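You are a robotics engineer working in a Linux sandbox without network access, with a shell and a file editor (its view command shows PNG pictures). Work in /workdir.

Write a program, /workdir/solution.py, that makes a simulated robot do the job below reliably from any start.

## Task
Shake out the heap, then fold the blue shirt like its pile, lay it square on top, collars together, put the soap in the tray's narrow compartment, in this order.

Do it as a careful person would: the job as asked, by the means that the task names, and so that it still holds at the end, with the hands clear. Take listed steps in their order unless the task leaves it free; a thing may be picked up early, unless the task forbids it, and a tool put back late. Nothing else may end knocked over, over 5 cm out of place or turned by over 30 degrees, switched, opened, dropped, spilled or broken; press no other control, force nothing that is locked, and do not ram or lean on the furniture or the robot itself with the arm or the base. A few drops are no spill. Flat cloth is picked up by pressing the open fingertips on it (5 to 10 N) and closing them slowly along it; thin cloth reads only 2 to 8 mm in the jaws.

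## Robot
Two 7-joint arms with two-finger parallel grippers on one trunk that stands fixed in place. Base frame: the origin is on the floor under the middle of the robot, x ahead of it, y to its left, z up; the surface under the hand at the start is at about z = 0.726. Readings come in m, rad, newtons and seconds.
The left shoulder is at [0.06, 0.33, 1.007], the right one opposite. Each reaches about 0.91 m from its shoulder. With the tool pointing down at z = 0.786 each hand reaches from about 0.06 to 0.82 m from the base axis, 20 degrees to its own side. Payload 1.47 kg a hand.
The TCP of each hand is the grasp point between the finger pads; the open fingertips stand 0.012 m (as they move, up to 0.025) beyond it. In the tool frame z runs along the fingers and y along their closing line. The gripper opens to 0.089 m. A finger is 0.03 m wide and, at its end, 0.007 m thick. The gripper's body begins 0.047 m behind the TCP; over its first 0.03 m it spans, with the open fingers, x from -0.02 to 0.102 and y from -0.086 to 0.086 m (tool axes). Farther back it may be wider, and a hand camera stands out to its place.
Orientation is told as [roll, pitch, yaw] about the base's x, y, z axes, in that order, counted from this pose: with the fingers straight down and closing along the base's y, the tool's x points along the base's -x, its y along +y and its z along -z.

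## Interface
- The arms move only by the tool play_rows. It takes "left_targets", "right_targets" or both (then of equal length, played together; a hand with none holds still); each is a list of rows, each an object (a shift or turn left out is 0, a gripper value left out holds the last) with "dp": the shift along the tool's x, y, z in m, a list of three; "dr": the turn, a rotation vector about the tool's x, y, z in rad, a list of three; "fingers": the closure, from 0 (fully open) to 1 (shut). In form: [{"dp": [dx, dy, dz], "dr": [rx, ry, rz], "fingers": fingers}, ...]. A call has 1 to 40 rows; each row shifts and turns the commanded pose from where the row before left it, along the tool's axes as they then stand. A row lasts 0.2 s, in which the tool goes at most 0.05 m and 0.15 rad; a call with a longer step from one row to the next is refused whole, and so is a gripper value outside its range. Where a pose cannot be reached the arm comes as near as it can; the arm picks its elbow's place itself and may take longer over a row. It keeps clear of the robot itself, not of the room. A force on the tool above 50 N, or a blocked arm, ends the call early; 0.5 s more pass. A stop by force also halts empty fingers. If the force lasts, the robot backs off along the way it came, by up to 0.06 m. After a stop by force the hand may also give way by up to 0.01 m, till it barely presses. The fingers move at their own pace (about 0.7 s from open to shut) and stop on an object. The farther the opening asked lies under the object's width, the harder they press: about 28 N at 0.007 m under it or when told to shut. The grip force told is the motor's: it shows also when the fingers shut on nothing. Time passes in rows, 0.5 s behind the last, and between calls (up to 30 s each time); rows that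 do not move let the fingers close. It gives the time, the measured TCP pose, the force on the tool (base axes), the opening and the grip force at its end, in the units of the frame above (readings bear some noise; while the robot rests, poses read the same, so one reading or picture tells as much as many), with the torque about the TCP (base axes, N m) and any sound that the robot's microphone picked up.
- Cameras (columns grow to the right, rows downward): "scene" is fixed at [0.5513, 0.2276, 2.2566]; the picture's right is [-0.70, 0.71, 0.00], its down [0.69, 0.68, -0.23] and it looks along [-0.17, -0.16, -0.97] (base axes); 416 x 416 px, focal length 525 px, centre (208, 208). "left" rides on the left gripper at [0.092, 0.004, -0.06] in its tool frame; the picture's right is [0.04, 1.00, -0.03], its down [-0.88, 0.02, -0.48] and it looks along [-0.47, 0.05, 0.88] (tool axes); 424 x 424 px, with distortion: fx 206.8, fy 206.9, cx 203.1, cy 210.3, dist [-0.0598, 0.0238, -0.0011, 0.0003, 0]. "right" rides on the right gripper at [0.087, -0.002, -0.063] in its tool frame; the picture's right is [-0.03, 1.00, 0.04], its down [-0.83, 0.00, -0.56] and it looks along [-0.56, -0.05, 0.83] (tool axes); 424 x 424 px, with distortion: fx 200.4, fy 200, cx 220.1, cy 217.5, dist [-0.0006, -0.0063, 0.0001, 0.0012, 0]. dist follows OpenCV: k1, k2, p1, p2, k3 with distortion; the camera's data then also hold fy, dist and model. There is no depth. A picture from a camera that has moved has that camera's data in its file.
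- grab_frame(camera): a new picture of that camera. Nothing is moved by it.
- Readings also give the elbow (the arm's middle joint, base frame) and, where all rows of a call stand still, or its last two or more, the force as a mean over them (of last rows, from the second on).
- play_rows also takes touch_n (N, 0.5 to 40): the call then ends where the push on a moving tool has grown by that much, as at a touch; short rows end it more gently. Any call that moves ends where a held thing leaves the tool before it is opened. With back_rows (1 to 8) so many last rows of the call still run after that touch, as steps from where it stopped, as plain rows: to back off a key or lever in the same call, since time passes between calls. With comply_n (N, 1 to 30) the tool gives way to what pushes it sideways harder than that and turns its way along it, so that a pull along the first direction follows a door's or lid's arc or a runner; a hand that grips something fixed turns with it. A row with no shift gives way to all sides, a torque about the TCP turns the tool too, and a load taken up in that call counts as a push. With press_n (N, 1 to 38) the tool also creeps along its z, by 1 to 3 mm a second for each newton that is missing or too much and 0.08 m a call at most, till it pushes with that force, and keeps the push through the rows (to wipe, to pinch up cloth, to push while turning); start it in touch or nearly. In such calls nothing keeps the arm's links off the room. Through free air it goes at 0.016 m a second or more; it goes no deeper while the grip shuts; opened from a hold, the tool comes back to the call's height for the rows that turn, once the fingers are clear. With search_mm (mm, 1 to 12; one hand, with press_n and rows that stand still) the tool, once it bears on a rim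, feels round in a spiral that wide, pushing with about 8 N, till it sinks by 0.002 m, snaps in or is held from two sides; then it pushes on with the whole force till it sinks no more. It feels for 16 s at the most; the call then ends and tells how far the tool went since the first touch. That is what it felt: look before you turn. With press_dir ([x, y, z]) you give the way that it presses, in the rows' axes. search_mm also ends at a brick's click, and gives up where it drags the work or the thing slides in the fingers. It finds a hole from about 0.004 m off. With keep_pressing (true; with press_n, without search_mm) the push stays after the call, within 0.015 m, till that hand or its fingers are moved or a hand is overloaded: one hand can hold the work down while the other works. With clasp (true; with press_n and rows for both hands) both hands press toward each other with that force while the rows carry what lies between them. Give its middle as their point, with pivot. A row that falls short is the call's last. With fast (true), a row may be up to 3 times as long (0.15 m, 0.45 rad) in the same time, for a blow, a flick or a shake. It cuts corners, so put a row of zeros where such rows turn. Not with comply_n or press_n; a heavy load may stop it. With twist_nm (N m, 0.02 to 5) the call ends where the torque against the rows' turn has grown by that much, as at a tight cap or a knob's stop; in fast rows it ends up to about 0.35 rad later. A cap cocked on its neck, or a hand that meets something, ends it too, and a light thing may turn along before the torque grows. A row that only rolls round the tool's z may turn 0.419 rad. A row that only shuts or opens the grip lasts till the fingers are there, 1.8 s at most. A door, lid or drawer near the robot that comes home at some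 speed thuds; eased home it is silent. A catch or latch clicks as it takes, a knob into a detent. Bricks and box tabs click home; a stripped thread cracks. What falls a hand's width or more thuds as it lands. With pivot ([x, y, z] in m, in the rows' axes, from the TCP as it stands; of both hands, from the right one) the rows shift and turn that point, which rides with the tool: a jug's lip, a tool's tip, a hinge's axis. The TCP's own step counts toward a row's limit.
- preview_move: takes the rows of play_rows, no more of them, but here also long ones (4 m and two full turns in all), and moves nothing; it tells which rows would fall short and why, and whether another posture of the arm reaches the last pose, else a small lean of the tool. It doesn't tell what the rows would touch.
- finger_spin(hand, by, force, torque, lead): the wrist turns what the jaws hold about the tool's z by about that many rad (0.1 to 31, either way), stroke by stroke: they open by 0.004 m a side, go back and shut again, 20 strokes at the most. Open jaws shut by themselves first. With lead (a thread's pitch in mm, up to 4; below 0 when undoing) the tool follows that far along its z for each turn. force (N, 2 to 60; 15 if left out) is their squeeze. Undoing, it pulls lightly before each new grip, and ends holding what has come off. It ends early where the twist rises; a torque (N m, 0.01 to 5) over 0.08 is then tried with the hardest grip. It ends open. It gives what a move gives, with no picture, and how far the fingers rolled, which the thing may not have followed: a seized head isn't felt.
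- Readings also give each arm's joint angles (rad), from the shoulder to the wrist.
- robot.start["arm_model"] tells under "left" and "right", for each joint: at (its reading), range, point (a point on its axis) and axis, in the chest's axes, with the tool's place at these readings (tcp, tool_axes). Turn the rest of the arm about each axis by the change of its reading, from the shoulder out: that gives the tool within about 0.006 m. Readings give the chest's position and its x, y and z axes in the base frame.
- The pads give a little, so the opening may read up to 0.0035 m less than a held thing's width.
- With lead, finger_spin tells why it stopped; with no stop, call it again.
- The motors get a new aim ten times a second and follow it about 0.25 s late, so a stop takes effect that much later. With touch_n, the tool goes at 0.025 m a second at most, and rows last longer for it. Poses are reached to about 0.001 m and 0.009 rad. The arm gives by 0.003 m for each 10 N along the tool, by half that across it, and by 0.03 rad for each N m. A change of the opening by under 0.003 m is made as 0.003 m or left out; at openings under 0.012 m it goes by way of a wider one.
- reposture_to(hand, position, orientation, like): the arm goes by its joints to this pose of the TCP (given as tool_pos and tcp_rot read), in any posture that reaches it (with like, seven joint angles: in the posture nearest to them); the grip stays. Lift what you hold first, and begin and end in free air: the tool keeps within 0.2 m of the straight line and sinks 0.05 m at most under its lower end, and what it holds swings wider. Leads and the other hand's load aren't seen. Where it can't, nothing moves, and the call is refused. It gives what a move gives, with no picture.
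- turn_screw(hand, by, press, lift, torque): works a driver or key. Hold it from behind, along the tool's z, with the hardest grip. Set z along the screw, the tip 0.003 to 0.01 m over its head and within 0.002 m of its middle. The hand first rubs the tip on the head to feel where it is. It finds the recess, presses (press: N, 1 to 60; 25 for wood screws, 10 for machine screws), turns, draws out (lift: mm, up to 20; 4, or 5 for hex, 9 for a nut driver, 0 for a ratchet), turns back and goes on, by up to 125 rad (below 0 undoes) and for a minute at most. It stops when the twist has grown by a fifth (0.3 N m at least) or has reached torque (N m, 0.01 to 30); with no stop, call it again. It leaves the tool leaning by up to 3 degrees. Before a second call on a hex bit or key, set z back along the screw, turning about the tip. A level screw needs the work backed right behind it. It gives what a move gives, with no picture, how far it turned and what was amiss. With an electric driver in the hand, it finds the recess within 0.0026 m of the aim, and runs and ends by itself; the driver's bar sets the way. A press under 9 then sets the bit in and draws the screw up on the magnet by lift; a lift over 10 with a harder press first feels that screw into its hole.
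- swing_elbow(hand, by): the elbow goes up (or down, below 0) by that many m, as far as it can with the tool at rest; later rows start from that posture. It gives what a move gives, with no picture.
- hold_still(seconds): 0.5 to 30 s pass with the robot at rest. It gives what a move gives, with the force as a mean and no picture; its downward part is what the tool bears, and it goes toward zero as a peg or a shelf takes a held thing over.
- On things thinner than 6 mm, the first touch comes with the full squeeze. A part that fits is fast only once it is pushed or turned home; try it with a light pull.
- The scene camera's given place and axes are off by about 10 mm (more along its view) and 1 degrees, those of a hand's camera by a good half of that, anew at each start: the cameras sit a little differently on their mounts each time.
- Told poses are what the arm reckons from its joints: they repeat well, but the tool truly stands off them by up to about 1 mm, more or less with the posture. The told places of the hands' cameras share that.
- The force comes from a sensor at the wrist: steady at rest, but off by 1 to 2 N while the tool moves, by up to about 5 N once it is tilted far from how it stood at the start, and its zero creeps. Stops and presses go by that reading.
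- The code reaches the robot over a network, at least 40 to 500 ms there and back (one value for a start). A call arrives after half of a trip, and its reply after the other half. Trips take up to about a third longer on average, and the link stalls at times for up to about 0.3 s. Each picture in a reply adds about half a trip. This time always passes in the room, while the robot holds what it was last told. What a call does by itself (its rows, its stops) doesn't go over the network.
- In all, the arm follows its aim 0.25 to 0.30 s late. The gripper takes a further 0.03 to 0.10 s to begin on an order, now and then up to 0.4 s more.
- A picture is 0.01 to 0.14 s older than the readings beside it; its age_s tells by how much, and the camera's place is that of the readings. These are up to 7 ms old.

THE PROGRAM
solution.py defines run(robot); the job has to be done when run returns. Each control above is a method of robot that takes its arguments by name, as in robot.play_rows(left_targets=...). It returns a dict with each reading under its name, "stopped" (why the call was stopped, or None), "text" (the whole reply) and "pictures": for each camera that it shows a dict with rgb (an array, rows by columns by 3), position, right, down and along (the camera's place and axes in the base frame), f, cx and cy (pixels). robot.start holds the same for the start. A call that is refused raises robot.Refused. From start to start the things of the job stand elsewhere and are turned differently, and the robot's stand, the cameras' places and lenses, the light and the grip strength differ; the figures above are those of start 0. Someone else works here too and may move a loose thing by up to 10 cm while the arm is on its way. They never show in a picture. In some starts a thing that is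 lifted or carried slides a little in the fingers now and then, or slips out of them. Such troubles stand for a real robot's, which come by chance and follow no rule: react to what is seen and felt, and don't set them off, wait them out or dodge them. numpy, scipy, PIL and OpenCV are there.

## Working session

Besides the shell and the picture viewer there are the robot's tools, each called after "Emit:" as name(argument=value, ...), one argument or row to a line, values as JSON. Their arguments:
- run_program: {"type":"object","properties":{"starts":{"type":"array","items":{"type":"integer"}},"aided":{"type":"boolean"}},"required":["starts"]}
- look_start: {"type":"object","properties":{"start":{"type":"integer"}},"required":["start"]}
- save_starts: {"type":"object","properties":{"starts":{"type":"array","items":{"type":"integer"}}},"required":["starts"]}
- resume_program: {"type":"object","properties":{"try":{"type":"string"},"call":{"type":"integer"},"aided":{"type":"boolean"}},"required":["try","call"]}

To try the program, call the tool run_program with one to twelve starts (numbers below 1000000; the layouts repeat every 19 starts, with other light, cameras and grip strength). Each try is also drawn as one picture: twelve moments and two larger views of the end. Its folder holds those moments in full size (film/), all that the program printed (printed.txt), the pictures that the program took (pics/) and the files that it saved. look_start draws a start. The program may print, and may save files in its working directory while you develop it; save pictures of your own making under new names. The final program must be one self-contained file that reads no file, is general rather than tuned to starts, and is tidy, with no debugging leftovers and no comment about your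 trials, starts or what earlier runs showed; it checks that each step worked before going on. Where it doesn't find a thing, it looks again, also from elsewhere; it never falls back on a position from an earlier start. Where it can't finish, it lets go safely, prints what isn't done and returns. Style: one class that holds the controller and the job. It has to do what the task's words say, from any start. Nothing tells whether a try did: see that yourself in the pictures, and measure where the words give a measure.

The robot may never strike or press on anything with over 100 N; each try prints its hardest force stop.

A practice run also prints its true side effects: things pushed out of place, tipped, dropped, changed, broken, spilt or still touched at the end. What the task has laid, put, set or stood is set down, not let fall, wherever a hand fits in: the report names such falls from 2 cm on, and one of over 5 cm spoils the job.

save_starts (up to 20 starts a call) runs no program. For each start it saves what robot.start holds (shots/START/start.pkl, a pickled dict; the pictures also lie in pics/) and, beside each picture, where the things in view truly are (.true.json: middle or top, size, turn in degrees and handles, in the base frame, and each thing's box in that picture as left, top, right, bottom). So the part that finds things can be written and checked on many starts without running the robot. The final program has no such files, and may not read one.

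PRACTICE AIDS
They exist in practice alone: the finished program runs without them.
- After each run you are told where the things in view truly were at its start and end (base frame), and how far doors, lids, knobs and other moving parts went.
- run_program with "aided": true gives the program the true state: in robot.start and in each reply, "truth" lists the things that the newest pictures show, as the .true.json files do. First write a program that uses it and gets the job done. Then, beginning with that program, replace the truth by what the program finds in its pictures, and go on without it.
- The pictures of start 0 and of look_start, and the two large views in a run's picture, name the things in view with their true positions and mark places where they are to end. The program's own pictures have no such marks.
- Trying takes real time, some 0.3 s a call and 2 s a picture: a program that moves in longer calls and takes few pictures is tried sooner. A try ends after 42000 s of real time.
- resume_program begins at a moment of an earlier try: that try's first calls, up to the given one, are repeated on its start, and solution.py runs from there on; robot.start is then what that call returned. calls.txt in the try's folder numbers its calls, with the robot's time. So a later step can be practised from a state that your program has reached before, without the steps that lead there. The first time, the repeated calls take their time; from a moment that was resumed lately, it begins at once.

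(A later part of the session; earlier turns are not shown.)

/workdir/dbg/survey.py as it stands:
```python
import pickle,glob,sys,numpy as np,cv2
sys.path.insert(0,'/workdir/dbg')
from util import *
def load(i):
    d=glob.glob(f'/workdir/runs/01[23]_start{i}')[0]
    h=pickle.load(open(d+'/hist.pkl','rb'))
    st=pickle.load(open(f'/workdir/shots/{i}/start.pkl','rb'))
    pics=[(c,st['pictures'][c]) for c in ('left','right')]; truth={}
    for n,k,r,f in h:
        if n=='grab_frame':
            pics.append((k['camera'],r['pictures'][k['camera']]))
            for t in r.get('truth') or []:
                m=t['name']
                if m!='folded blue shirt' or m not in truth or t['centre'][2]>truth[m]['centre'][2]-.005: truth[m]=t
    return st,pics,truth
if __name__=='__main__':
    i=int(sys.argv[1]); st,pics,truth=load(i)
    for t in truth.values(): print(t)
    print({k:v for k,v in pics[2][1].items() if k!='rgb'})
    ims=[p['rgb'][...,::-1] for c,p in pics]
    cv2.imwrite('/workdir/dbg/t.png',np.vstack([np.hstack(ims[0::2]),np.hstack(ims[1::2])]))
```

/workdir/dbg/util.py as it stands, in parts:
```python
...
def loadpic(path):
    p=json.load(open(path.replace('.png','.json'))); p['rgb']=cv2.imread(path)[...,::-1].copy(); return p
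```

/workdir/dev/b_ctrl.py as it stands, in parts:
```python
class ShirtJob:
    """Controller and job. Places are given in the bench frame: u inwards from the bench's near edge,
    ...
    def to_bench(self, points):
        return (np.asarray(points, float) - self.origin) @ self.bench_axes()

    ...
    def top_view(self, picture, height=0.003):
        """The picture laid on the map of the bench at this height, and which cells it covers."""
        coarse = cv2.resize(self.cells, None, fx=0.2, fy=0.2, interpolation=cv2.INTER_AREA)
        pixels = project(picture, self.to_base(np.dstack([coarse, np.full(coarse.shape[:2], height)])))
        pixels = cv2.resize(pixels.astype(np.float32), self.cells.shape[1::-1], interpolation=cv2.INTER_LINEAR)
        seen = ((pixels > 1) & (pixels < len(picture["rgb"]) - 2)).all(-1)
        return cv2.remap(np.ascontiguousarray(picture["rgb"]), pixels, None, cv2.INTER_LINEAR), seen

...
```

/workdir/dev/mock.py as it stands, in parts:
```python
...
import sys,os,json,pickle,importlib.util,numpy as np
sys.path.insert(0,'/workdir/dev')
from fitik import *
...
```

View /workdir/dbg/t.png

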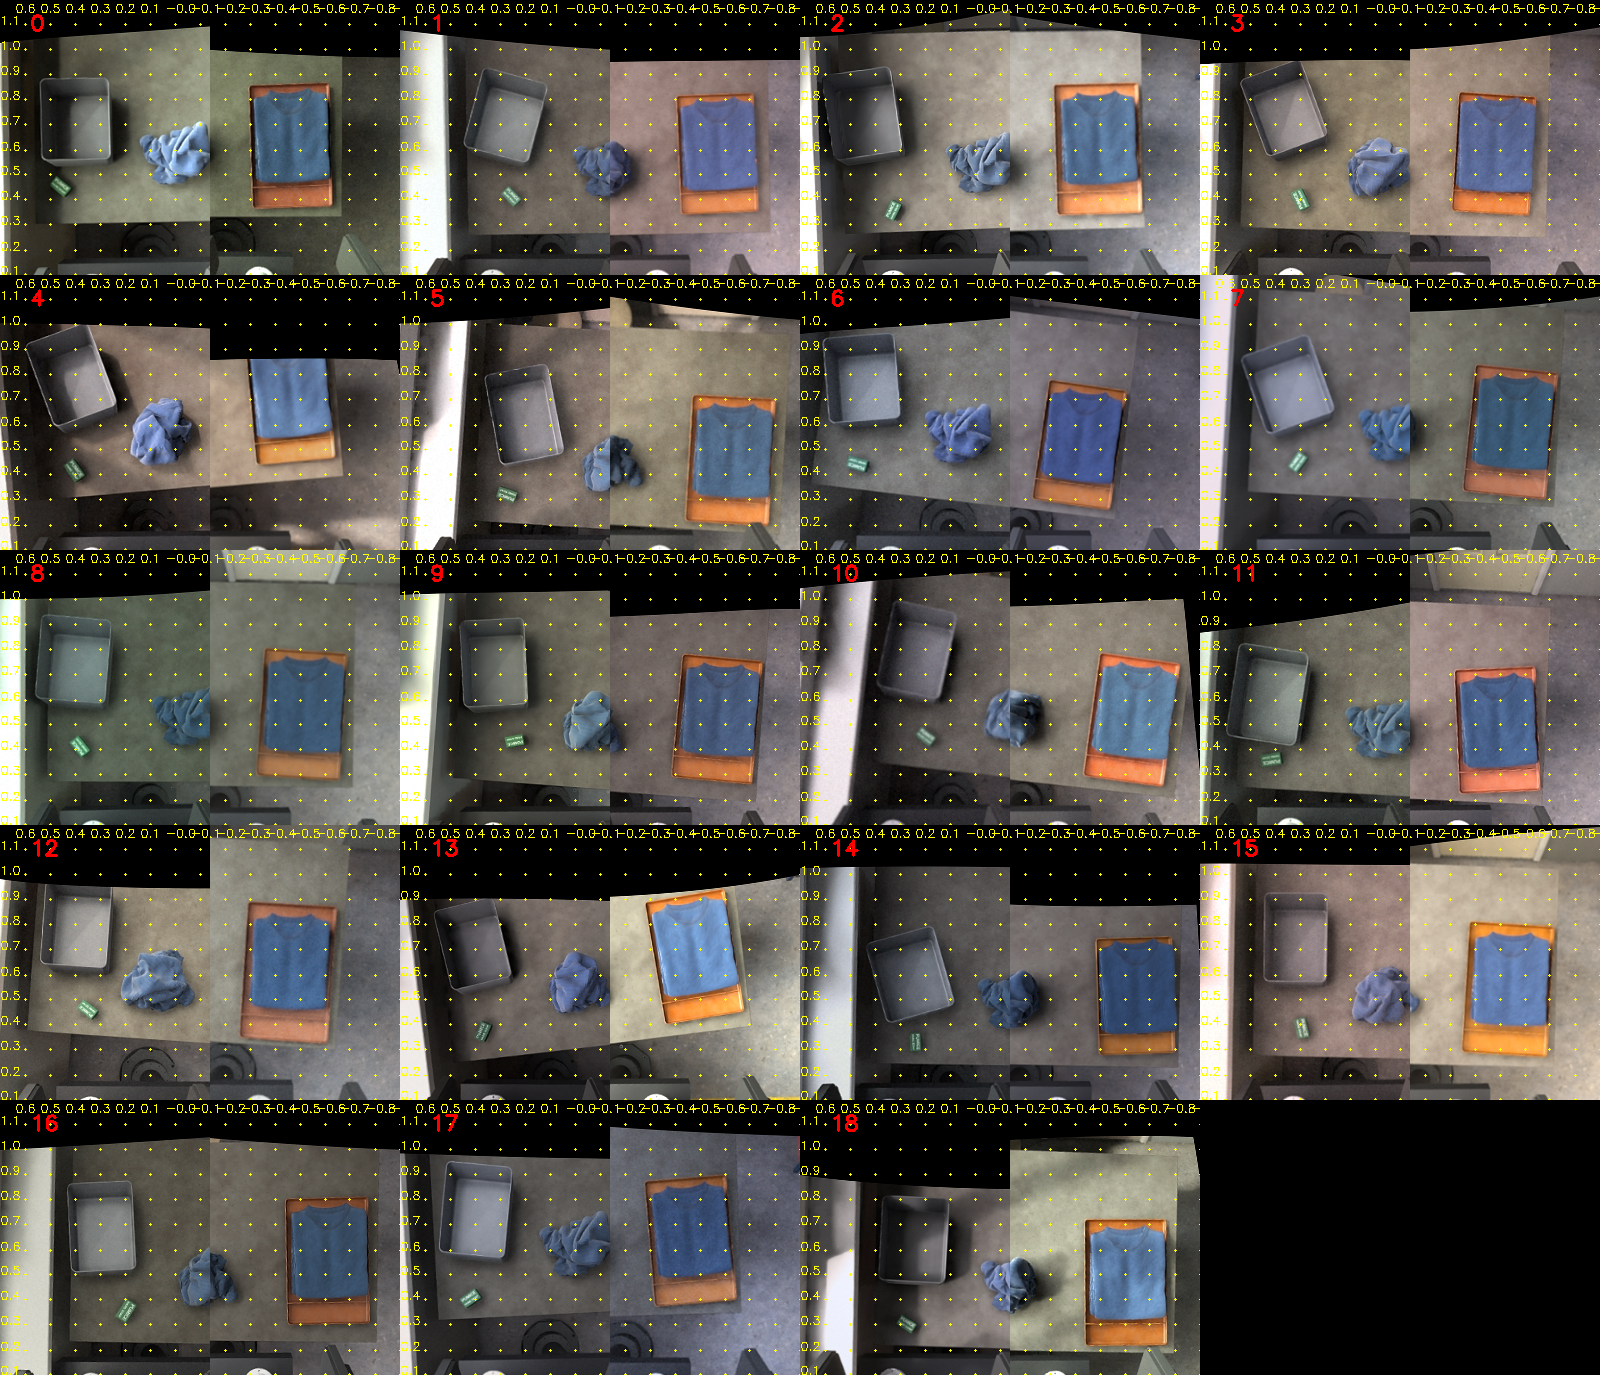

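View /workdir/dbg/t.png

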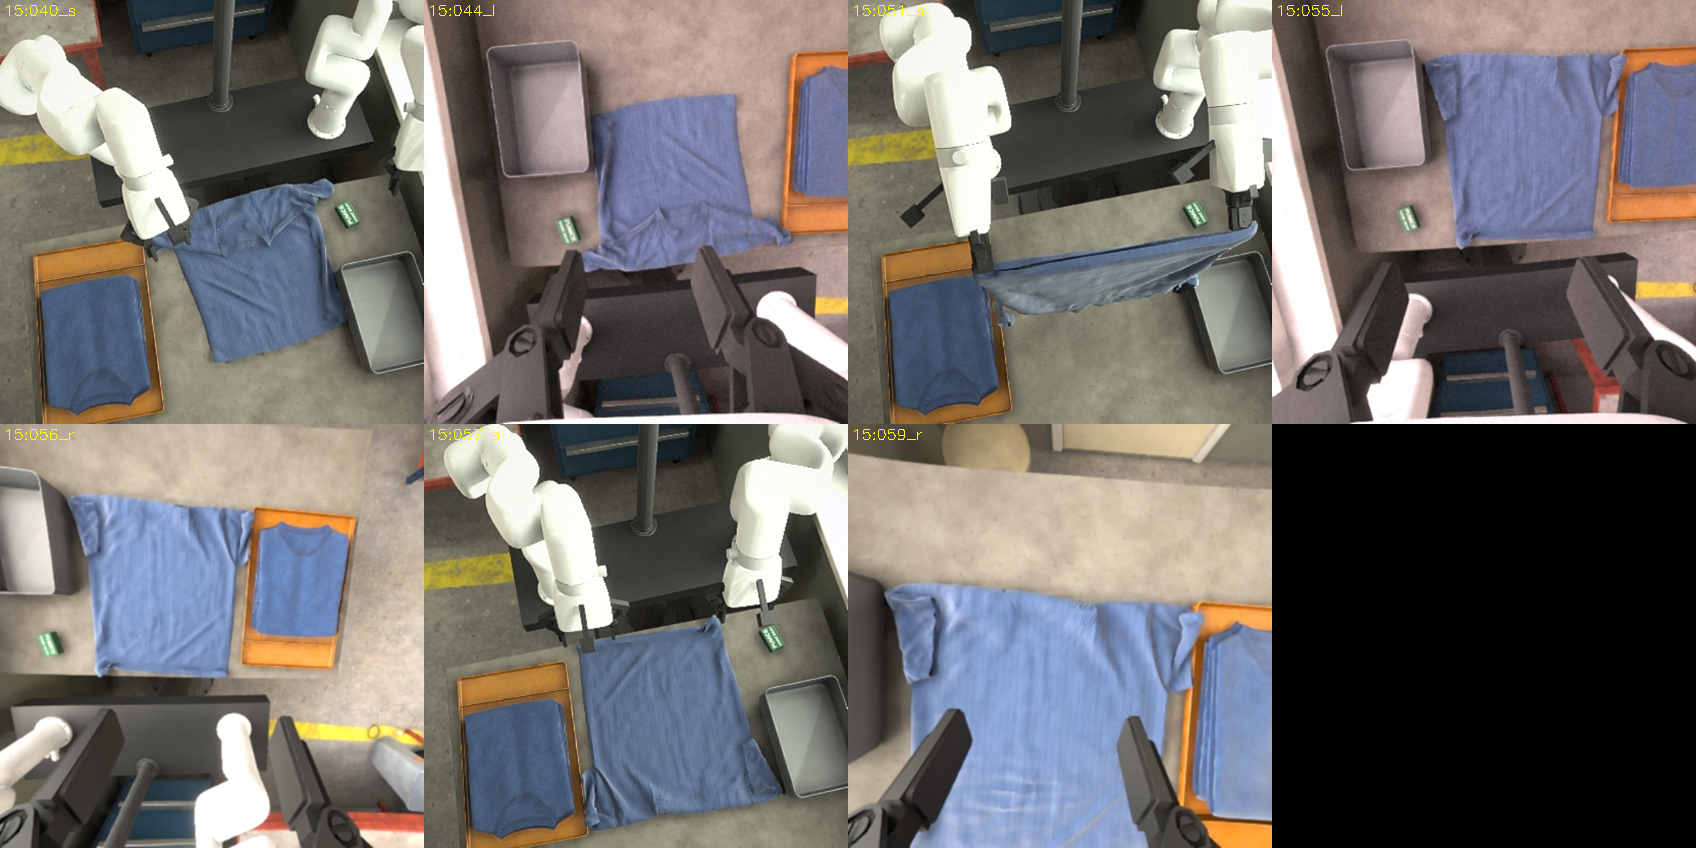

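```bash
cd /workdir; cat runs/007_start15/log.txt; tail -18 runs/007_start15/calls.txt; cat dev/e7.py dev/e9.py; cat > /tmp/a.py <<'E'
import sys; sys.path.insert(0,'/workdir/dbg'); sys.path.insert(0,'/workdir/dev')
from survey import *
import mock
m=mock.load(); st,pics,truth=load(15)
class R: start=st
c=m.ShirtJob(R); c.turn=np.radians(-4); c.origin=np.array([.2915,-.0903,.724])
print(truth['soap'], c.to_bench(truth['soap']['centre']), c.to_bench(c.shoulder['left']), c.to_bench(c.shoulder['right']))
ims=[]
for p,h in ((loadpic('runs/007_start15/pics/055_left.png'),.003),(pics[2][1],.083)):
    p={k:np.array(v) if isinstance(v,list) else v for k,v in p.items()}
    v=c.top_view(p,h)[0][...,::-1].copy()
    for u in np.arange(0,.8,.1):
        for w in np.arange(-.7,.71,.1):
            q=(int((.7-w)/.002),int((.8-u)/.002)); cv2.circle(v,q,1,(0,255,255),-1)
            if u==0: cv2.putText(v,'%.1f'%w,q,0,.4,(0,255,255))
    ims.append(v)
cv2.imwrite('dbg/t.png',np.hstack(ims))
E
python3 /tmp/a.py
```

```text
[1] repo 3s t=72.0  r:[ 0.15 -0.2   0.5 ] w=62.3 F=[-0.2  0.2  0.2]
[2] repo 1s t=73.9  l:[0.15 0.2  0.5 ] w=61.6 F=[0.8 0.3 0.6]
[3] pic left [38, 25, 1] [44, -10, 1] [-1, -25, 3] [-2, 33, 2] [12, 6, 1] 0.64
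[4] play 5s t=77.2  l:[0.362 0.25  0.032] w=35.0 F=[ 0.2 -0.1  0.2] r:[ 0.424 -0.078  0.031] w=35.3 F=[0.2 0.2 0.2]
[5] play 32s t=80.2  l:[0.363 0.249 0.029] w=3.0 F=[-0.9  0.   5.3] r:[ 0.425 -0.078  0.027] w=3.4 F=[-0.5  0.4  6.3]
[6] play 32s t=83.4  l:[0.282 0.2   0.717] w=3.0 F=[ 2.6 -0.4  1. ] r:[ 0.279 -0.2    0.715] w=3.4 F=[-0.3  1.1 -1.1]
[7] play 10s t=84.6  l:[0.28  0.209 0.719] w=3.0 F=[ 2.5 -1.4  0.8] r:[ 0.28 -0.21  0.72] w=3.4 F=[-0.3  2.3 -0.8]
[8] pic scene [30, 21, 71] [30, -23, 71] [31, -22, 15] [30, 24, 17] [30, 2, 6] 0.08
[9] play 49s t=90.1  l:[-0.001  0.213  0.042] w=2.7 F=[ 0.1 -1.   1.4] r:[-0.002 -0.211  0.041] w=3.0 F=[0.6 2.  0.3]
[10] play 24s t=93.3  l:[0.153 0.16  0.549] w=88.9 F=[1.  0.6 0.4] r:[ 0.151 -0.159  0.55 ] w=88.9 F=[-0.2  0.1 -0.1]
[11] pic left [-4, 23, 1] [0, -21, 2] [51, -24, 4] [51, 25, 2] [45, 2, 0] 0.78
[12] pic right [-4, 23, 1] [0, -21, 2] [51, -24, 4] [51, 25, 2] [45, 2, 0] 0.78
[13] pic scene [-4, 23, 1] [0, -21, 2] [51, -24, 4] [51, 25, 2] [45, 2, 0] 0.78
[14] play 2s t=98.1  l:[0.1   0.298 0.501] w=88.9 F=[0.9 0.5 0.1] r:[ 0.401 -0.003  0.251] w=88.9 F=[-0.1  0.6 -0.1]
[15] pic right [-4, 23, 1] [0, -21, 2] [51, -24, 4] [51, 25, 2] [45, 2, 0] 0.78
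29 65.4 s grab_frame
30 66.1 s grab_frame
31 66.8 s grab_frame
32 72.0 s reposture_to
33 73.9 s reposture_to
34 74.4 s grab_frame
35 77.2 s play_rows
36 80.2 s play_rows
37 83.4 s play_rows
38 84.6 s play_rows
39 85.1 s grab_frame
40 90.1 s play_rows
41 93.3 s play_rows
42 93.7 s grab_frame
43 94.4 s grab_frame
44 95.0 s grab_frame
45 98.1 s play_rows
46 98.5 s grab_frame
def experiment(c):
    frame15(c); m = .02
    c.reposture('right', [.15,-.2,.5], 0, [.4,0]); c.reposture('left', [.15,.2,.5], 0, [.4,0])
    c.picture('left'); K = c.keys()
    qpinch(c, {'left': (K[0,:2]+[-.018,0], -np.pi/2), 'right': (K[1,:2]+[-.018,.018], -np.pi/2)}, .16)
    s = .425
    c.move({h: dict(at=c.place(h)+[-.03,0,.2]) for h in HANDS}, P(.25, s, .72, 1.0, m), P(.02, s, .70, 1.0, m, speed=.25))
    c.picture('scene')
    c.move(P(.12, s, .62, .8, m), P(.51, s, .24, .3, m), P(.38, s, .29, 0, m), P(.16, s, .13, 0, m), P(.09, s, .04, 0, m), speed=.3)
    c.picture('scene')
    letgo(c); raw(c, 'left'); K = c.keys()
    S = {h: K[2+np.argmax(SIDE[h]*K[2:4,1])] for h in HANDS}
    mid = (K[0,1]+K[1,1])/2
    g = {h: (S[h][:2]+[.03, -SIDE[h]*.03], 0) for h in HANDS}
    at = lambda z: {h: dict(at=[*p, z], yaw=y, gap=.035) for h, (p, y) in g.items()}
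    qpinch(c, g, floor={h: max(S[h][2]-.005, 0) for h in HANDS})
    for h in ('right', 'left'):
        p = g[h][0]; line = mid+SIDE[h]*.14; r = p[1]-line
        legs = [{h: dict(at=[p[0], line+r*np.cos(a), .04+.75*abs(r)*np.sin(a)])} for a in np.radians([35, 75, 115, 150, 180])]
        c.move(*legs, {h: dict(gap=.035)}, {h: dict(at=[p[0], line-r, .12])}, {h: dict(at=[p[0], SIDE[h]*.25, .2]), 'speed': .5}, speed=.25)
    letgo(c); raw(c, 'left'); c.picture('scene')
def look(c, dirs, inset):
    pic = c.picture('left'); cloth = c.cloth_in(pic)
    g = {h: c.corner(cloth, [dirs[0], SIDE[h]*dirs[1]], inset) for h in HANDS}
    c.show(pic, cloth, [p for p, w in g.values()]); c.log(g); return g
def arc(h, p, line, top=.9): return [{h: dict(at=[p[0], line+(p[1]-line)*np.cos(t), .045+top*abs(p[1]-line)*np.sin(t)])} for t in np.radians([45, 90, 135, 180])]
def experiment(c):
    frame15(c); m = .045
    c.reposture('right', [.15,-.2,.4], 0, [.4,0])
    qpinch(c, {'left': ([-.005, .21], 0), 'right': ([.008, -.19], 0)}, gap=.04)
    s = .40
    c.move(P(.05, s, .2), P(.2, s, .74, 1.0, m), P(-.01, s, .70, 1.0, m, speed=.2))
    c.picture('scene')
    c.move(P(.09, s, .62, .8, m), P(.49, s, .23, .3, m), P(.34, s, .16, 0, m), P(.50, s, .07, 0, m), speed=.3)
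    c.picture('scene')
    for h in ('right', 'left'):
        p = c.place(h); line = m+SIDE[h]*.125
        c.move(*arc(h, p, line), {h: dict(gap=.035)}, {h: dict(at=[p[0]-.03, 2*line-p[1], .12])}, {h: dict(at=[.25, m+SIDE[h]*.25, .3]), 'speed': .5}, speed=.2)
    letgo(c); g = look(c, (-.35, .9), .028); mid = c.keys()[4][1]
    qpinch(c, {h: (p, SIDE[h]*.4) for h, (p, w) in g.items()}, gap=.04)
    for h in ('right', 'left'):
        p = g[h][0]; line = mid+SIDE[h]*.14
        c.move(*arc(h, p, line, .8), {h: dict(gap=.035)}, {h: dict(at=[p[0], 2*line-p[1], .12])}, {h: dict(at=[p[0], m+SIDE[h]*.25, .25]), 'speed': .5}, speed=.22)
    letgo(c); g = look(c, (.9, .45), .03)
    qpinch(c, {h: (p, -SIDE[h]*.6) for h, (p, w) in g.items()}, gap=.045)
    s = g['left'][0][1]-g['right'][0][1]; u0 = c.keys()[4][0]-.02
    c.move(P(u0+.52, s, .21, .3, mid), P(u0+.40, s, .29, 0, mid), P(u0+.18, s, .15, 0, mid), P(u0+.11, s, .05, 0, mid), speed=.22)
    letgo(c); look(c, (.7, .7), .03)
{'name': 'soap', 'centre': [0.388, 0.294, 0.738], 'size': [0.078, 0.047, 0.028], 'yaw': -168.0, 'tilt': 0, 'foot_top_z': [0.724, 0.752]} [0.069 0.39  0.014] [-0.26   0.403  0.283] [-0.214 -0.255  0.283]
```

View /workdir/dbg/t.png

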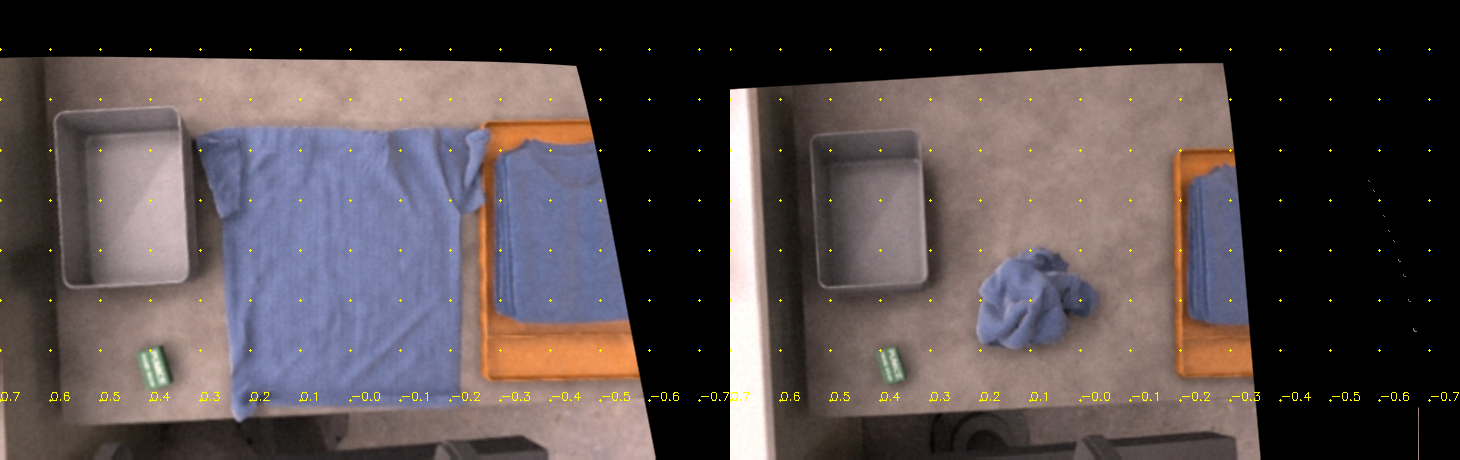

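```bash
cd /workdir; cat dev/e5.py; cut -c1-170 runs/006_start2/log.txt | head -60
```

```text
def experiment(c):
    c.true_frame()
    U = lambda x: x - c.origin[0]
    def yawfor(h, p, way): return wrap(way, c.outward(h, p), np.pi)
    pic = c.picture('left'); cloth = c.cloth_in(pic, 0.03)
    p, way = c.corner(cloth, unit(c.outward('left', c.cells[cloth].mean(0)) + np.pi - 0.5), 0.02); c.show(pic, cloth, [p], .03)
    c.pinch({'left': (p, yawfor('left', p, way+np.pi/2))}, above=0.22)
    top = np.array([U(.58), -0.02, .80])
    def shake(f, n=2): return [{**f(d), 'speed': .74} for d in (-.14, 0)*n]
    c.move({'left': dict(at=[*p, .2])}, {'left': dict(at=top, yaw=c.outward('left', top)), 'right': dict(at=[U(.36), -.3, .45], lean=[.4, .15])},
           *shake(lambda d: {'left': dict(at=top+[0, 0, d], lean=1.45*unit(c.outward('left', top)))}))
    end = np.array([U(.28), .22, .28])
    c.move({'left': dict(at=top+(end-top)*[.6, .6, .4])}, {'left': dict(at=end), 'right': dict(at=[U(.40), -.15, .42], lean=[.4, 0])}, speed=.4)
    pic = c.picture('right'); cloth = c.cloth_in(pic)
    p, way = c.corner(cloth, (top-end)[:2]); c.show(pic, cloth, [p])
    c.pinch({'right': (p, yawfor('right', p, way))})
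    top = np.array([U(.56), 0.06, .82])
    c.move({'left': dict(at=[max(U(.28), .06), .18, .12])}, {'left': dict(gap=.06), 'rows': 3}, {'left': dict(at=[U(.3), .3, .42], lean=[.4, -.2], yaw=-.3)},
           {'right': dict(at=[*p, .2])}, {'right': dict(at=top, yaw=c.outward('right', top))},
           *shake(lambda d: {'right': dict(at=top+[0, 0, d], lean=1.5*unit(c.outward('right', top)))}))
    end = np.array([U(.32), -.5, .33])
    c.move({'right': dict(at=top+(end-top)*[.5, .5, .35])}, {'right': dict(at=end), 'left': dict(at=[U(.42), .1, .42], lean=[.4, 0], yaw=0)}, speed=.4)
    pic = c.picture('left'); cloth = c.cloth_in(pic)
    p, way = c.corner(cloth, (top-end)[:2]); c.show(pic, cloth, [p])
    c.pinch({'left': (p, yawfor('left', p, way))})
    def spread(depth, stretch=True):
        span = norm(c.place('left')-c.place('right'))-.03
        c.move({h: dict(at=[*c.place(h)[:2]*.95+.05*c.place(OTHER[h])[:2], max(c.place(h)[2], .2)]) for h in HANDS}, c.pair(U(.55), span, depth+.08, yaw=0, lean=[1.0, 0]))
        if stretch:
            t0 = (c.force('right')-c.force('left'))[1]/2
            for i in range(8):
                span += .035; c.move(c.pair(U(.55), span, depth+.08, lean=[1.0, 0]))
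                if (c.force('right')-c.force('left'))[1]/2-t0 > 1.2: break
        c.move(*shake(lambda d: c.pair(U(.55), span, depth+.08+d, lean=[1.0, 0]), 1), {**c.pair(U(.80), span, depth+.03, lean=[1.1, 0]), 'speed': .74},
               c.pair(U(.70), span, depth-.14, lean=[.6, 0]), c.pair(U(.42), span, .25), c.pair(max(U(.28), .04), min(span, .48), .045), speed=.45)
        rel = {h: c.place(h)[:2] for h in HANDS}
        c.move({**{h: dict(gap=.06) for h in HANDS}, 'rows': 3}, {h: dict(at=c.place(h)+[0, 0, .12]) for h in HANDS}, c.pair(U(.38), .32, .55, yaw=0, lean=[.35, 0], gap=JAWS))
        for h in HANDS: c.straighten(h)
        pics = [c.picture(h) for h in HANDS]
        return rel, pics, c.cloth_in(pics[0])
    rel, pics, cloth = spread(.56, False)
    for it in range(3):
        K = c.keys(); hem = [h for h in HANDS if norm(K[:2, :2]-rel[h]).min() < .08]
        c.log('hem hands', hem)
        if len(hem) == 2: break
        if it == 0 or not hem:
            p, way = c.corner(cloth, [1, 0]); keep = 'left' if p[1] > 0 else 'right'
            c.log('keep', keep)
            if hem: keep = hem[0]
        else:
            keep = hem[0]; p, way = c.corner(cloth, [1, SIDE[keep]])
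        q, way2 = c.corner(cloth & (norm(c.cells-rel[keep]) < .1), [-1, SIDE[keep]])
        c.show(pics[0], cloth, [p, q]); h = OTHER[keep]
        if SIDE[keep]*(q[1]-p[1]) < .15: h, keep = keep, h
        c.pinch({h: (p, yawfor(h, p, way)), keep: (q, yawfor(keep, q, way2))})
        rel, pics, cloth = spread(.62)
    c.show(pics[0], cloth)
[1] repo 2s t=3.7  r:[ 0.15 -0.35  0.5 ] w=88.9 F=[ 0.2  0.2 -0.1]
[2] pic right [38, -2, 1] [28, -5, 0] [36, 10, 1] [36, -9, 0] [18, 0, 1] 0.12
[3] repo 3s t=8.3  l:[0.15 0.2  0.5 ] w=88.9 F=[-0.3 -0.2  0. ]
[4] pic left [38, -2, 1] [28, -5, 0] [36, 10, 1] [36, -9, 0] [18, 0, 1] 0.12
frame [0.30625407945923855, -0.0807067780095494, 0.727] 0.03490658503988659
[5] pic left [32, 5, 0] [22, 2, 0] [31, 16, 1] [30, -2, 0] [12, 7, 1] 0.12
[6] play 10s t=11.5  l:[0.159 0.125 0.034] w=49.9 F=[ 0.2 -0.   1.6]
[7] play 55s t=15.7  l:[0.16  0.123 0.029] w=4.7 F=[-0.  -0.8  6.3]
[8] play 44s t=20.4  l:[ 0.275 -0.021  0.797] w=3.1 F=[ 0.7 -0.  -0.2] r:[ 0.054 -0.299  0.45 ] w=88.9 F=[0.  0.1 0.1]
[9] play 23s t=23.1  l:[-0.026  0.219  0.279] w=3.1 F=[-0.1  0.3  0.1] r:[ 0.094 -0.15   0.421] w=88.9 F=[ 0.1 -0.4  0.1]
[10] pic right [22, -2, 0] [29, 3, 2] [-10, 16, -2] [-2, 25, 0] [-2, 25, 21] 0.21
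[11] play 22s t=25.6  r:[ 0.232 -0.011  0.034] w=49.9 F=[-0.1  0.   2.1]
[12] play 48s t=29.1  r:[ 0.234 -0.01   0.036] w=10.9 F=[1.4 1.  6.1]
[13] play 93s t=35.8  l:[-0.006  0.299  0.42 ] w=59.5 F=[-0.  -0.6  0.3] r:[0.257 0.059 0.817] w=9.1 F=[-0.5 -0.4 -0.8]
[14] play 49s t=39.5  l:[0.113 0.1   0.421] w=59.5 F=[0.5 0.1 0.2] r:[ 0.013 -0.5    0.332] w=8.8 F=[-0.1  0.2 -0.6]
[15] pic left [3, -50, 24] [1, -46, 28] [-5, -32, 0] [8, -26, 3] [16, -24, 3] 0.18
[16] play 38s t=42.5  l:[ 0.145 -0.246  0.038] w=50.4 F=[-1.1  3.3  7.1]
[17] play 56s t=45.9  l:[ 0.144 -0.241  0.043] w=6.8 F=[-1.5  7.4  4. ]
[18] play 49s t=49.4  l:[0.245 0.189 0.635] w=6.0 F=[ 0.8 -0.8 -0.1] r:[ 0.244 -0.193  0.638] w=8.8 F=[ 0.   0.2 -0.4]
[19] play 58s t=53.5  l:[0.043 0.189 0.045] w=5.7 F=[0.5 0.7 1.9] r:[ 0.041 -0.191  0.047] w=8.8 F=[ 1.3 -0.7  5.7]
[20] play 45s t=57.8  l:[0.075 0.162 0.55 ] w=88.9 F=[ 0.1 -0.   0.2] r:[ 0.074 -0.157  0.548] w=88.4 F=[-0.1 -0.1  0.2]
[21] repo 1s t=59.6  l:[0.076 0.161 0.55 ] w=88.9 F=[0.  0.4 0.5]
[22] pic left [8, -24, 0] [7, -14, 4] [21, 18, 0] [18, 16, 0] [4, 19, 2] 0.21
[23] pic right [8, -24, 0] [7, -14, 4] [21, 18, 0] [18, 16, 0] [4, 19, 2] 0.21
hem hands ['right']
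keep left
[24] play 8s t=62.9  l:[0.211 0.161 0.033] w=49.9 F=[0.1 0.1 0.1] r:[ 0.011 -0.228  0.035] w=50.4 F=[-1.6 -0.3  8.7]
[25] play 122s t=70.5  l:[0.212 0.16  0.027] w=5.7 F=[-0.  -0.5  6. ] r:[ 0.01  -0.228  0.037] w=6.0 F=[-1.9  0.1  5.6]
[26] play 29s t=73.1  l:[0.241 0.2   0.698] w=5.2 F=[-0.1 -1.1 -0.2] r:[ 0.243 -0.202  0.699] w=4.7 F=[ 0.2  0.3 -0.8]
[27] play 9s t=74.2  l:[0.244 0.221 0.699] w=5.2 F=[ 0.5 -0.7  0. ] r:[ 0.243 -0.221  0.699] w=4.7 F=[ 0.1  0.7 -0.5]
[28] play 10s t=75.2  l:[0.243 0.239 0.699] w=5.2 F=[ 0.7 -1.   0.2] r:[ 0.245 -0.24   0.699] w=4.7 F=[ 0.   0.4 -0.7]
[29] play 9s t=76.2  l:[0.244 0.256 0.7  ] w=5.2 F=[ 0.3 -1.1  0.2] r:[ 0.244 -0.255  0.701] w=4.7 F=[ 0.1  0.9 -0.5]
[30] play 16s t=77.8  l:[0.244 0.273 0.7  ] w=3.9 F=[ 0.8 -2.7  0.2] r:[ 0.244 -0.273  0.7  ] w=5.2 F=[ 0.2  2.5 -0.9]
[31] play 55s t=82.1  l:[0.038 0.241 0.047] w=3.9 F=[ 0.3 -0.   0.1] r:[ 0.041 -0.243  0.045] w=4.7 F=[ 0.4 -0.6  2.2]
[32] play 31s t=85.3  l:[0.073 0.161 0.55 ] w=88.9 F=[0.  0.3 0.4] r:[ 0.074 -0.162  0.55 ] w=88.9 F=[0.  0.2 0.3]
[33] pic left [12, -19, 0] [4, -24, 4] [5, 26, 1] [56, -5, 0] [31, 22, 0] 0.66
[34] pic right [12, -19, 0] [4, -24, 4] [5, 26, 1] [56, -5, 0] [31, 22, 0] 0.66
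hem hands ['right']
[35] play 13s t=89.4  l:[ 0.502 -0.038  0.045] w=49.9 F=[-0.1 -0.3  0.4] r:[ 0.047 -0.242  0.04 ] w=52.5 F=[ 1.9 -5.5 15.4]
[36] play 21s t=91.4  l:[ 0.506 -0.04   0.04 ] w=49.9 F=[ 0.1 -0.2  0.7] r:[ 0.045 -0.241  0.042] w=51.2 F=[ 1.6 -0.3  7.8] left hand OOR: row 3 (row 3: the arm is stretc
[37] play 17s t=93.2  row 2 (right hand): the held thing left the tool; the commanded pose is now the l:[ 0.487 -0.05   0.181] w=49.9 F=[ 0.3 -0.   0.2] r:[ 0.064 -0.231 
[38] play 5s t=95.5  l:[0.243 0.255 0.7  ] w=49.9 F=[-0.6  0.1  0.9] r:[ 0.244 -0.254  0.7  ] w=49.7 F=[ 0.2 -0.   0. ]
[39] play 1s t=96.7  l:[0.244 0.27  0.7  ] w=49.9 F=[ 0.1 -0.1  0.4] r:[ 0.244 -0.271  0.7  ] w=49.7 F=[ 0.1 -0.1  0. ]
[40] play 1s t=97.8  l:[0.243 0.288 0.701] w=49.9 F=[0.  0.1 0.6] r:[ 0.243 -0.289  0.7  ] w=49.7 F=[ 0.4 -0.   0.2]
[41] play 1s t=99.0  l:[0.244 0.307 0.699] w=49.9 F=[ 0.1 -0.1  0.8] r:[ 0.244 -0.306  0.7  ] w=49.7 F=[ 0.2 -0.2  0.2]
[42] play 1s t=100.3  l:[0.243 0.324 0.701] w=49.9 F=[ 0.5 -0.4  0.7] r:[ 0.244 -0.324  0.7  ] w=49.7 F=[ 0.1 -0.   0.2]
[43] play 1s t=101.4  l:[0.244 0.341 0.7  ] w=49.9 F=[0.3 0.1 0.5] r:[ 0.244 -0.341  0.7  ] w=49.7 F=[-0.  -0.1  0.2]
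[44] play 1s t=102.4  l:[0.244 0.359 0.7  ] w=49.9 F=[0.4 0.1 0.5] r:[ 0.244 -0.359  0.7  ] w=49.7 F=[-0.  -0.3  0.2]
[45] play 1s t=103.4  l:[0.243 0.376 0.701] w=49.9 F=[-0.1 -0.5  0.6] r:[ 0.243 -0.376  0.7  ] w=49.7 F=[ 0.2 -0.1  0.2]
[46] play 10s t=107.9  l:[0.043 0.242 0.043] w=49.9 F=[ 0.   0.3 -0.4] r:[ 0.04  -0.24   0.045] w=49.7 F=[-0.2 -0.2  0.9]
[47] play 24s t=110.9  l:[0.076 0.16  0.55 ] w=88.9 F=[0.5 0.2 0.1] r:[ 0.074 -0.159  0.549] w=88.9 F=[ 0.3 -0.2 -0.2]
[48] pic left [12, -19, 0] [5, -24, 3] [5, 25, 1] [56, -5, 0] [31, 22, 0] 0.66
[49] pic right [12, -19, 0] [5, -24, 3] [5, 25, 1] [56, -5, 0] [31, 22, 0] 0.66
hem hands ['right']
[50] play 8s t=114.7  l:[ 0.499 -0.04   0.045] w=49.9 F=[-0.  -0.1  1. ] r:[ 0.055 -0.236  0.039] w=52.8 F=[ 2.8 -1.8 12.5]
[51] play 43s t=118.0  l:[ 0.504 -0.043  0.039] w=0.0 F=[0.5 0.3 0.7] r:[ 0.05  -0.235  0.038] w=8.3 F=[-1.2  0.2  5.5]
[52] play 35s t=121.4  l:[0.243 0.231 0.699] w=0.0 F=[ 0.1 -0.   0.5] r:[ 0.246 -0.229  0.697] w=7.3 F=[ 0.5 -0.1 -1.7]
[53] play 17s t=123.4  l:[0.244 0.249 0.7  ] w=0.0 F=[ 0.3 -0.2  0.7] r:[ 0.244 -0.249  0.701] w=7.3 F=[ 0.2 -0.1 -1.4]
[54] play 10s t=124.5  l:[0.244 0.267 0.699] w=0.0 F=[-0.  -0.3  0.7] r:[ 0.244 -0.267  0.7  ] w=7.3 F=[ 0.1 -0.  -1.2]
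[55] play 9s t=125.6  l:[0.244 0.283 0.701] w=0.0 F=[ 0.6 -0.1  0.8] r:[ 0.243 -0.284  0.7  ] w=7.3 F=[ 0.3 -0.  -1.1]
```

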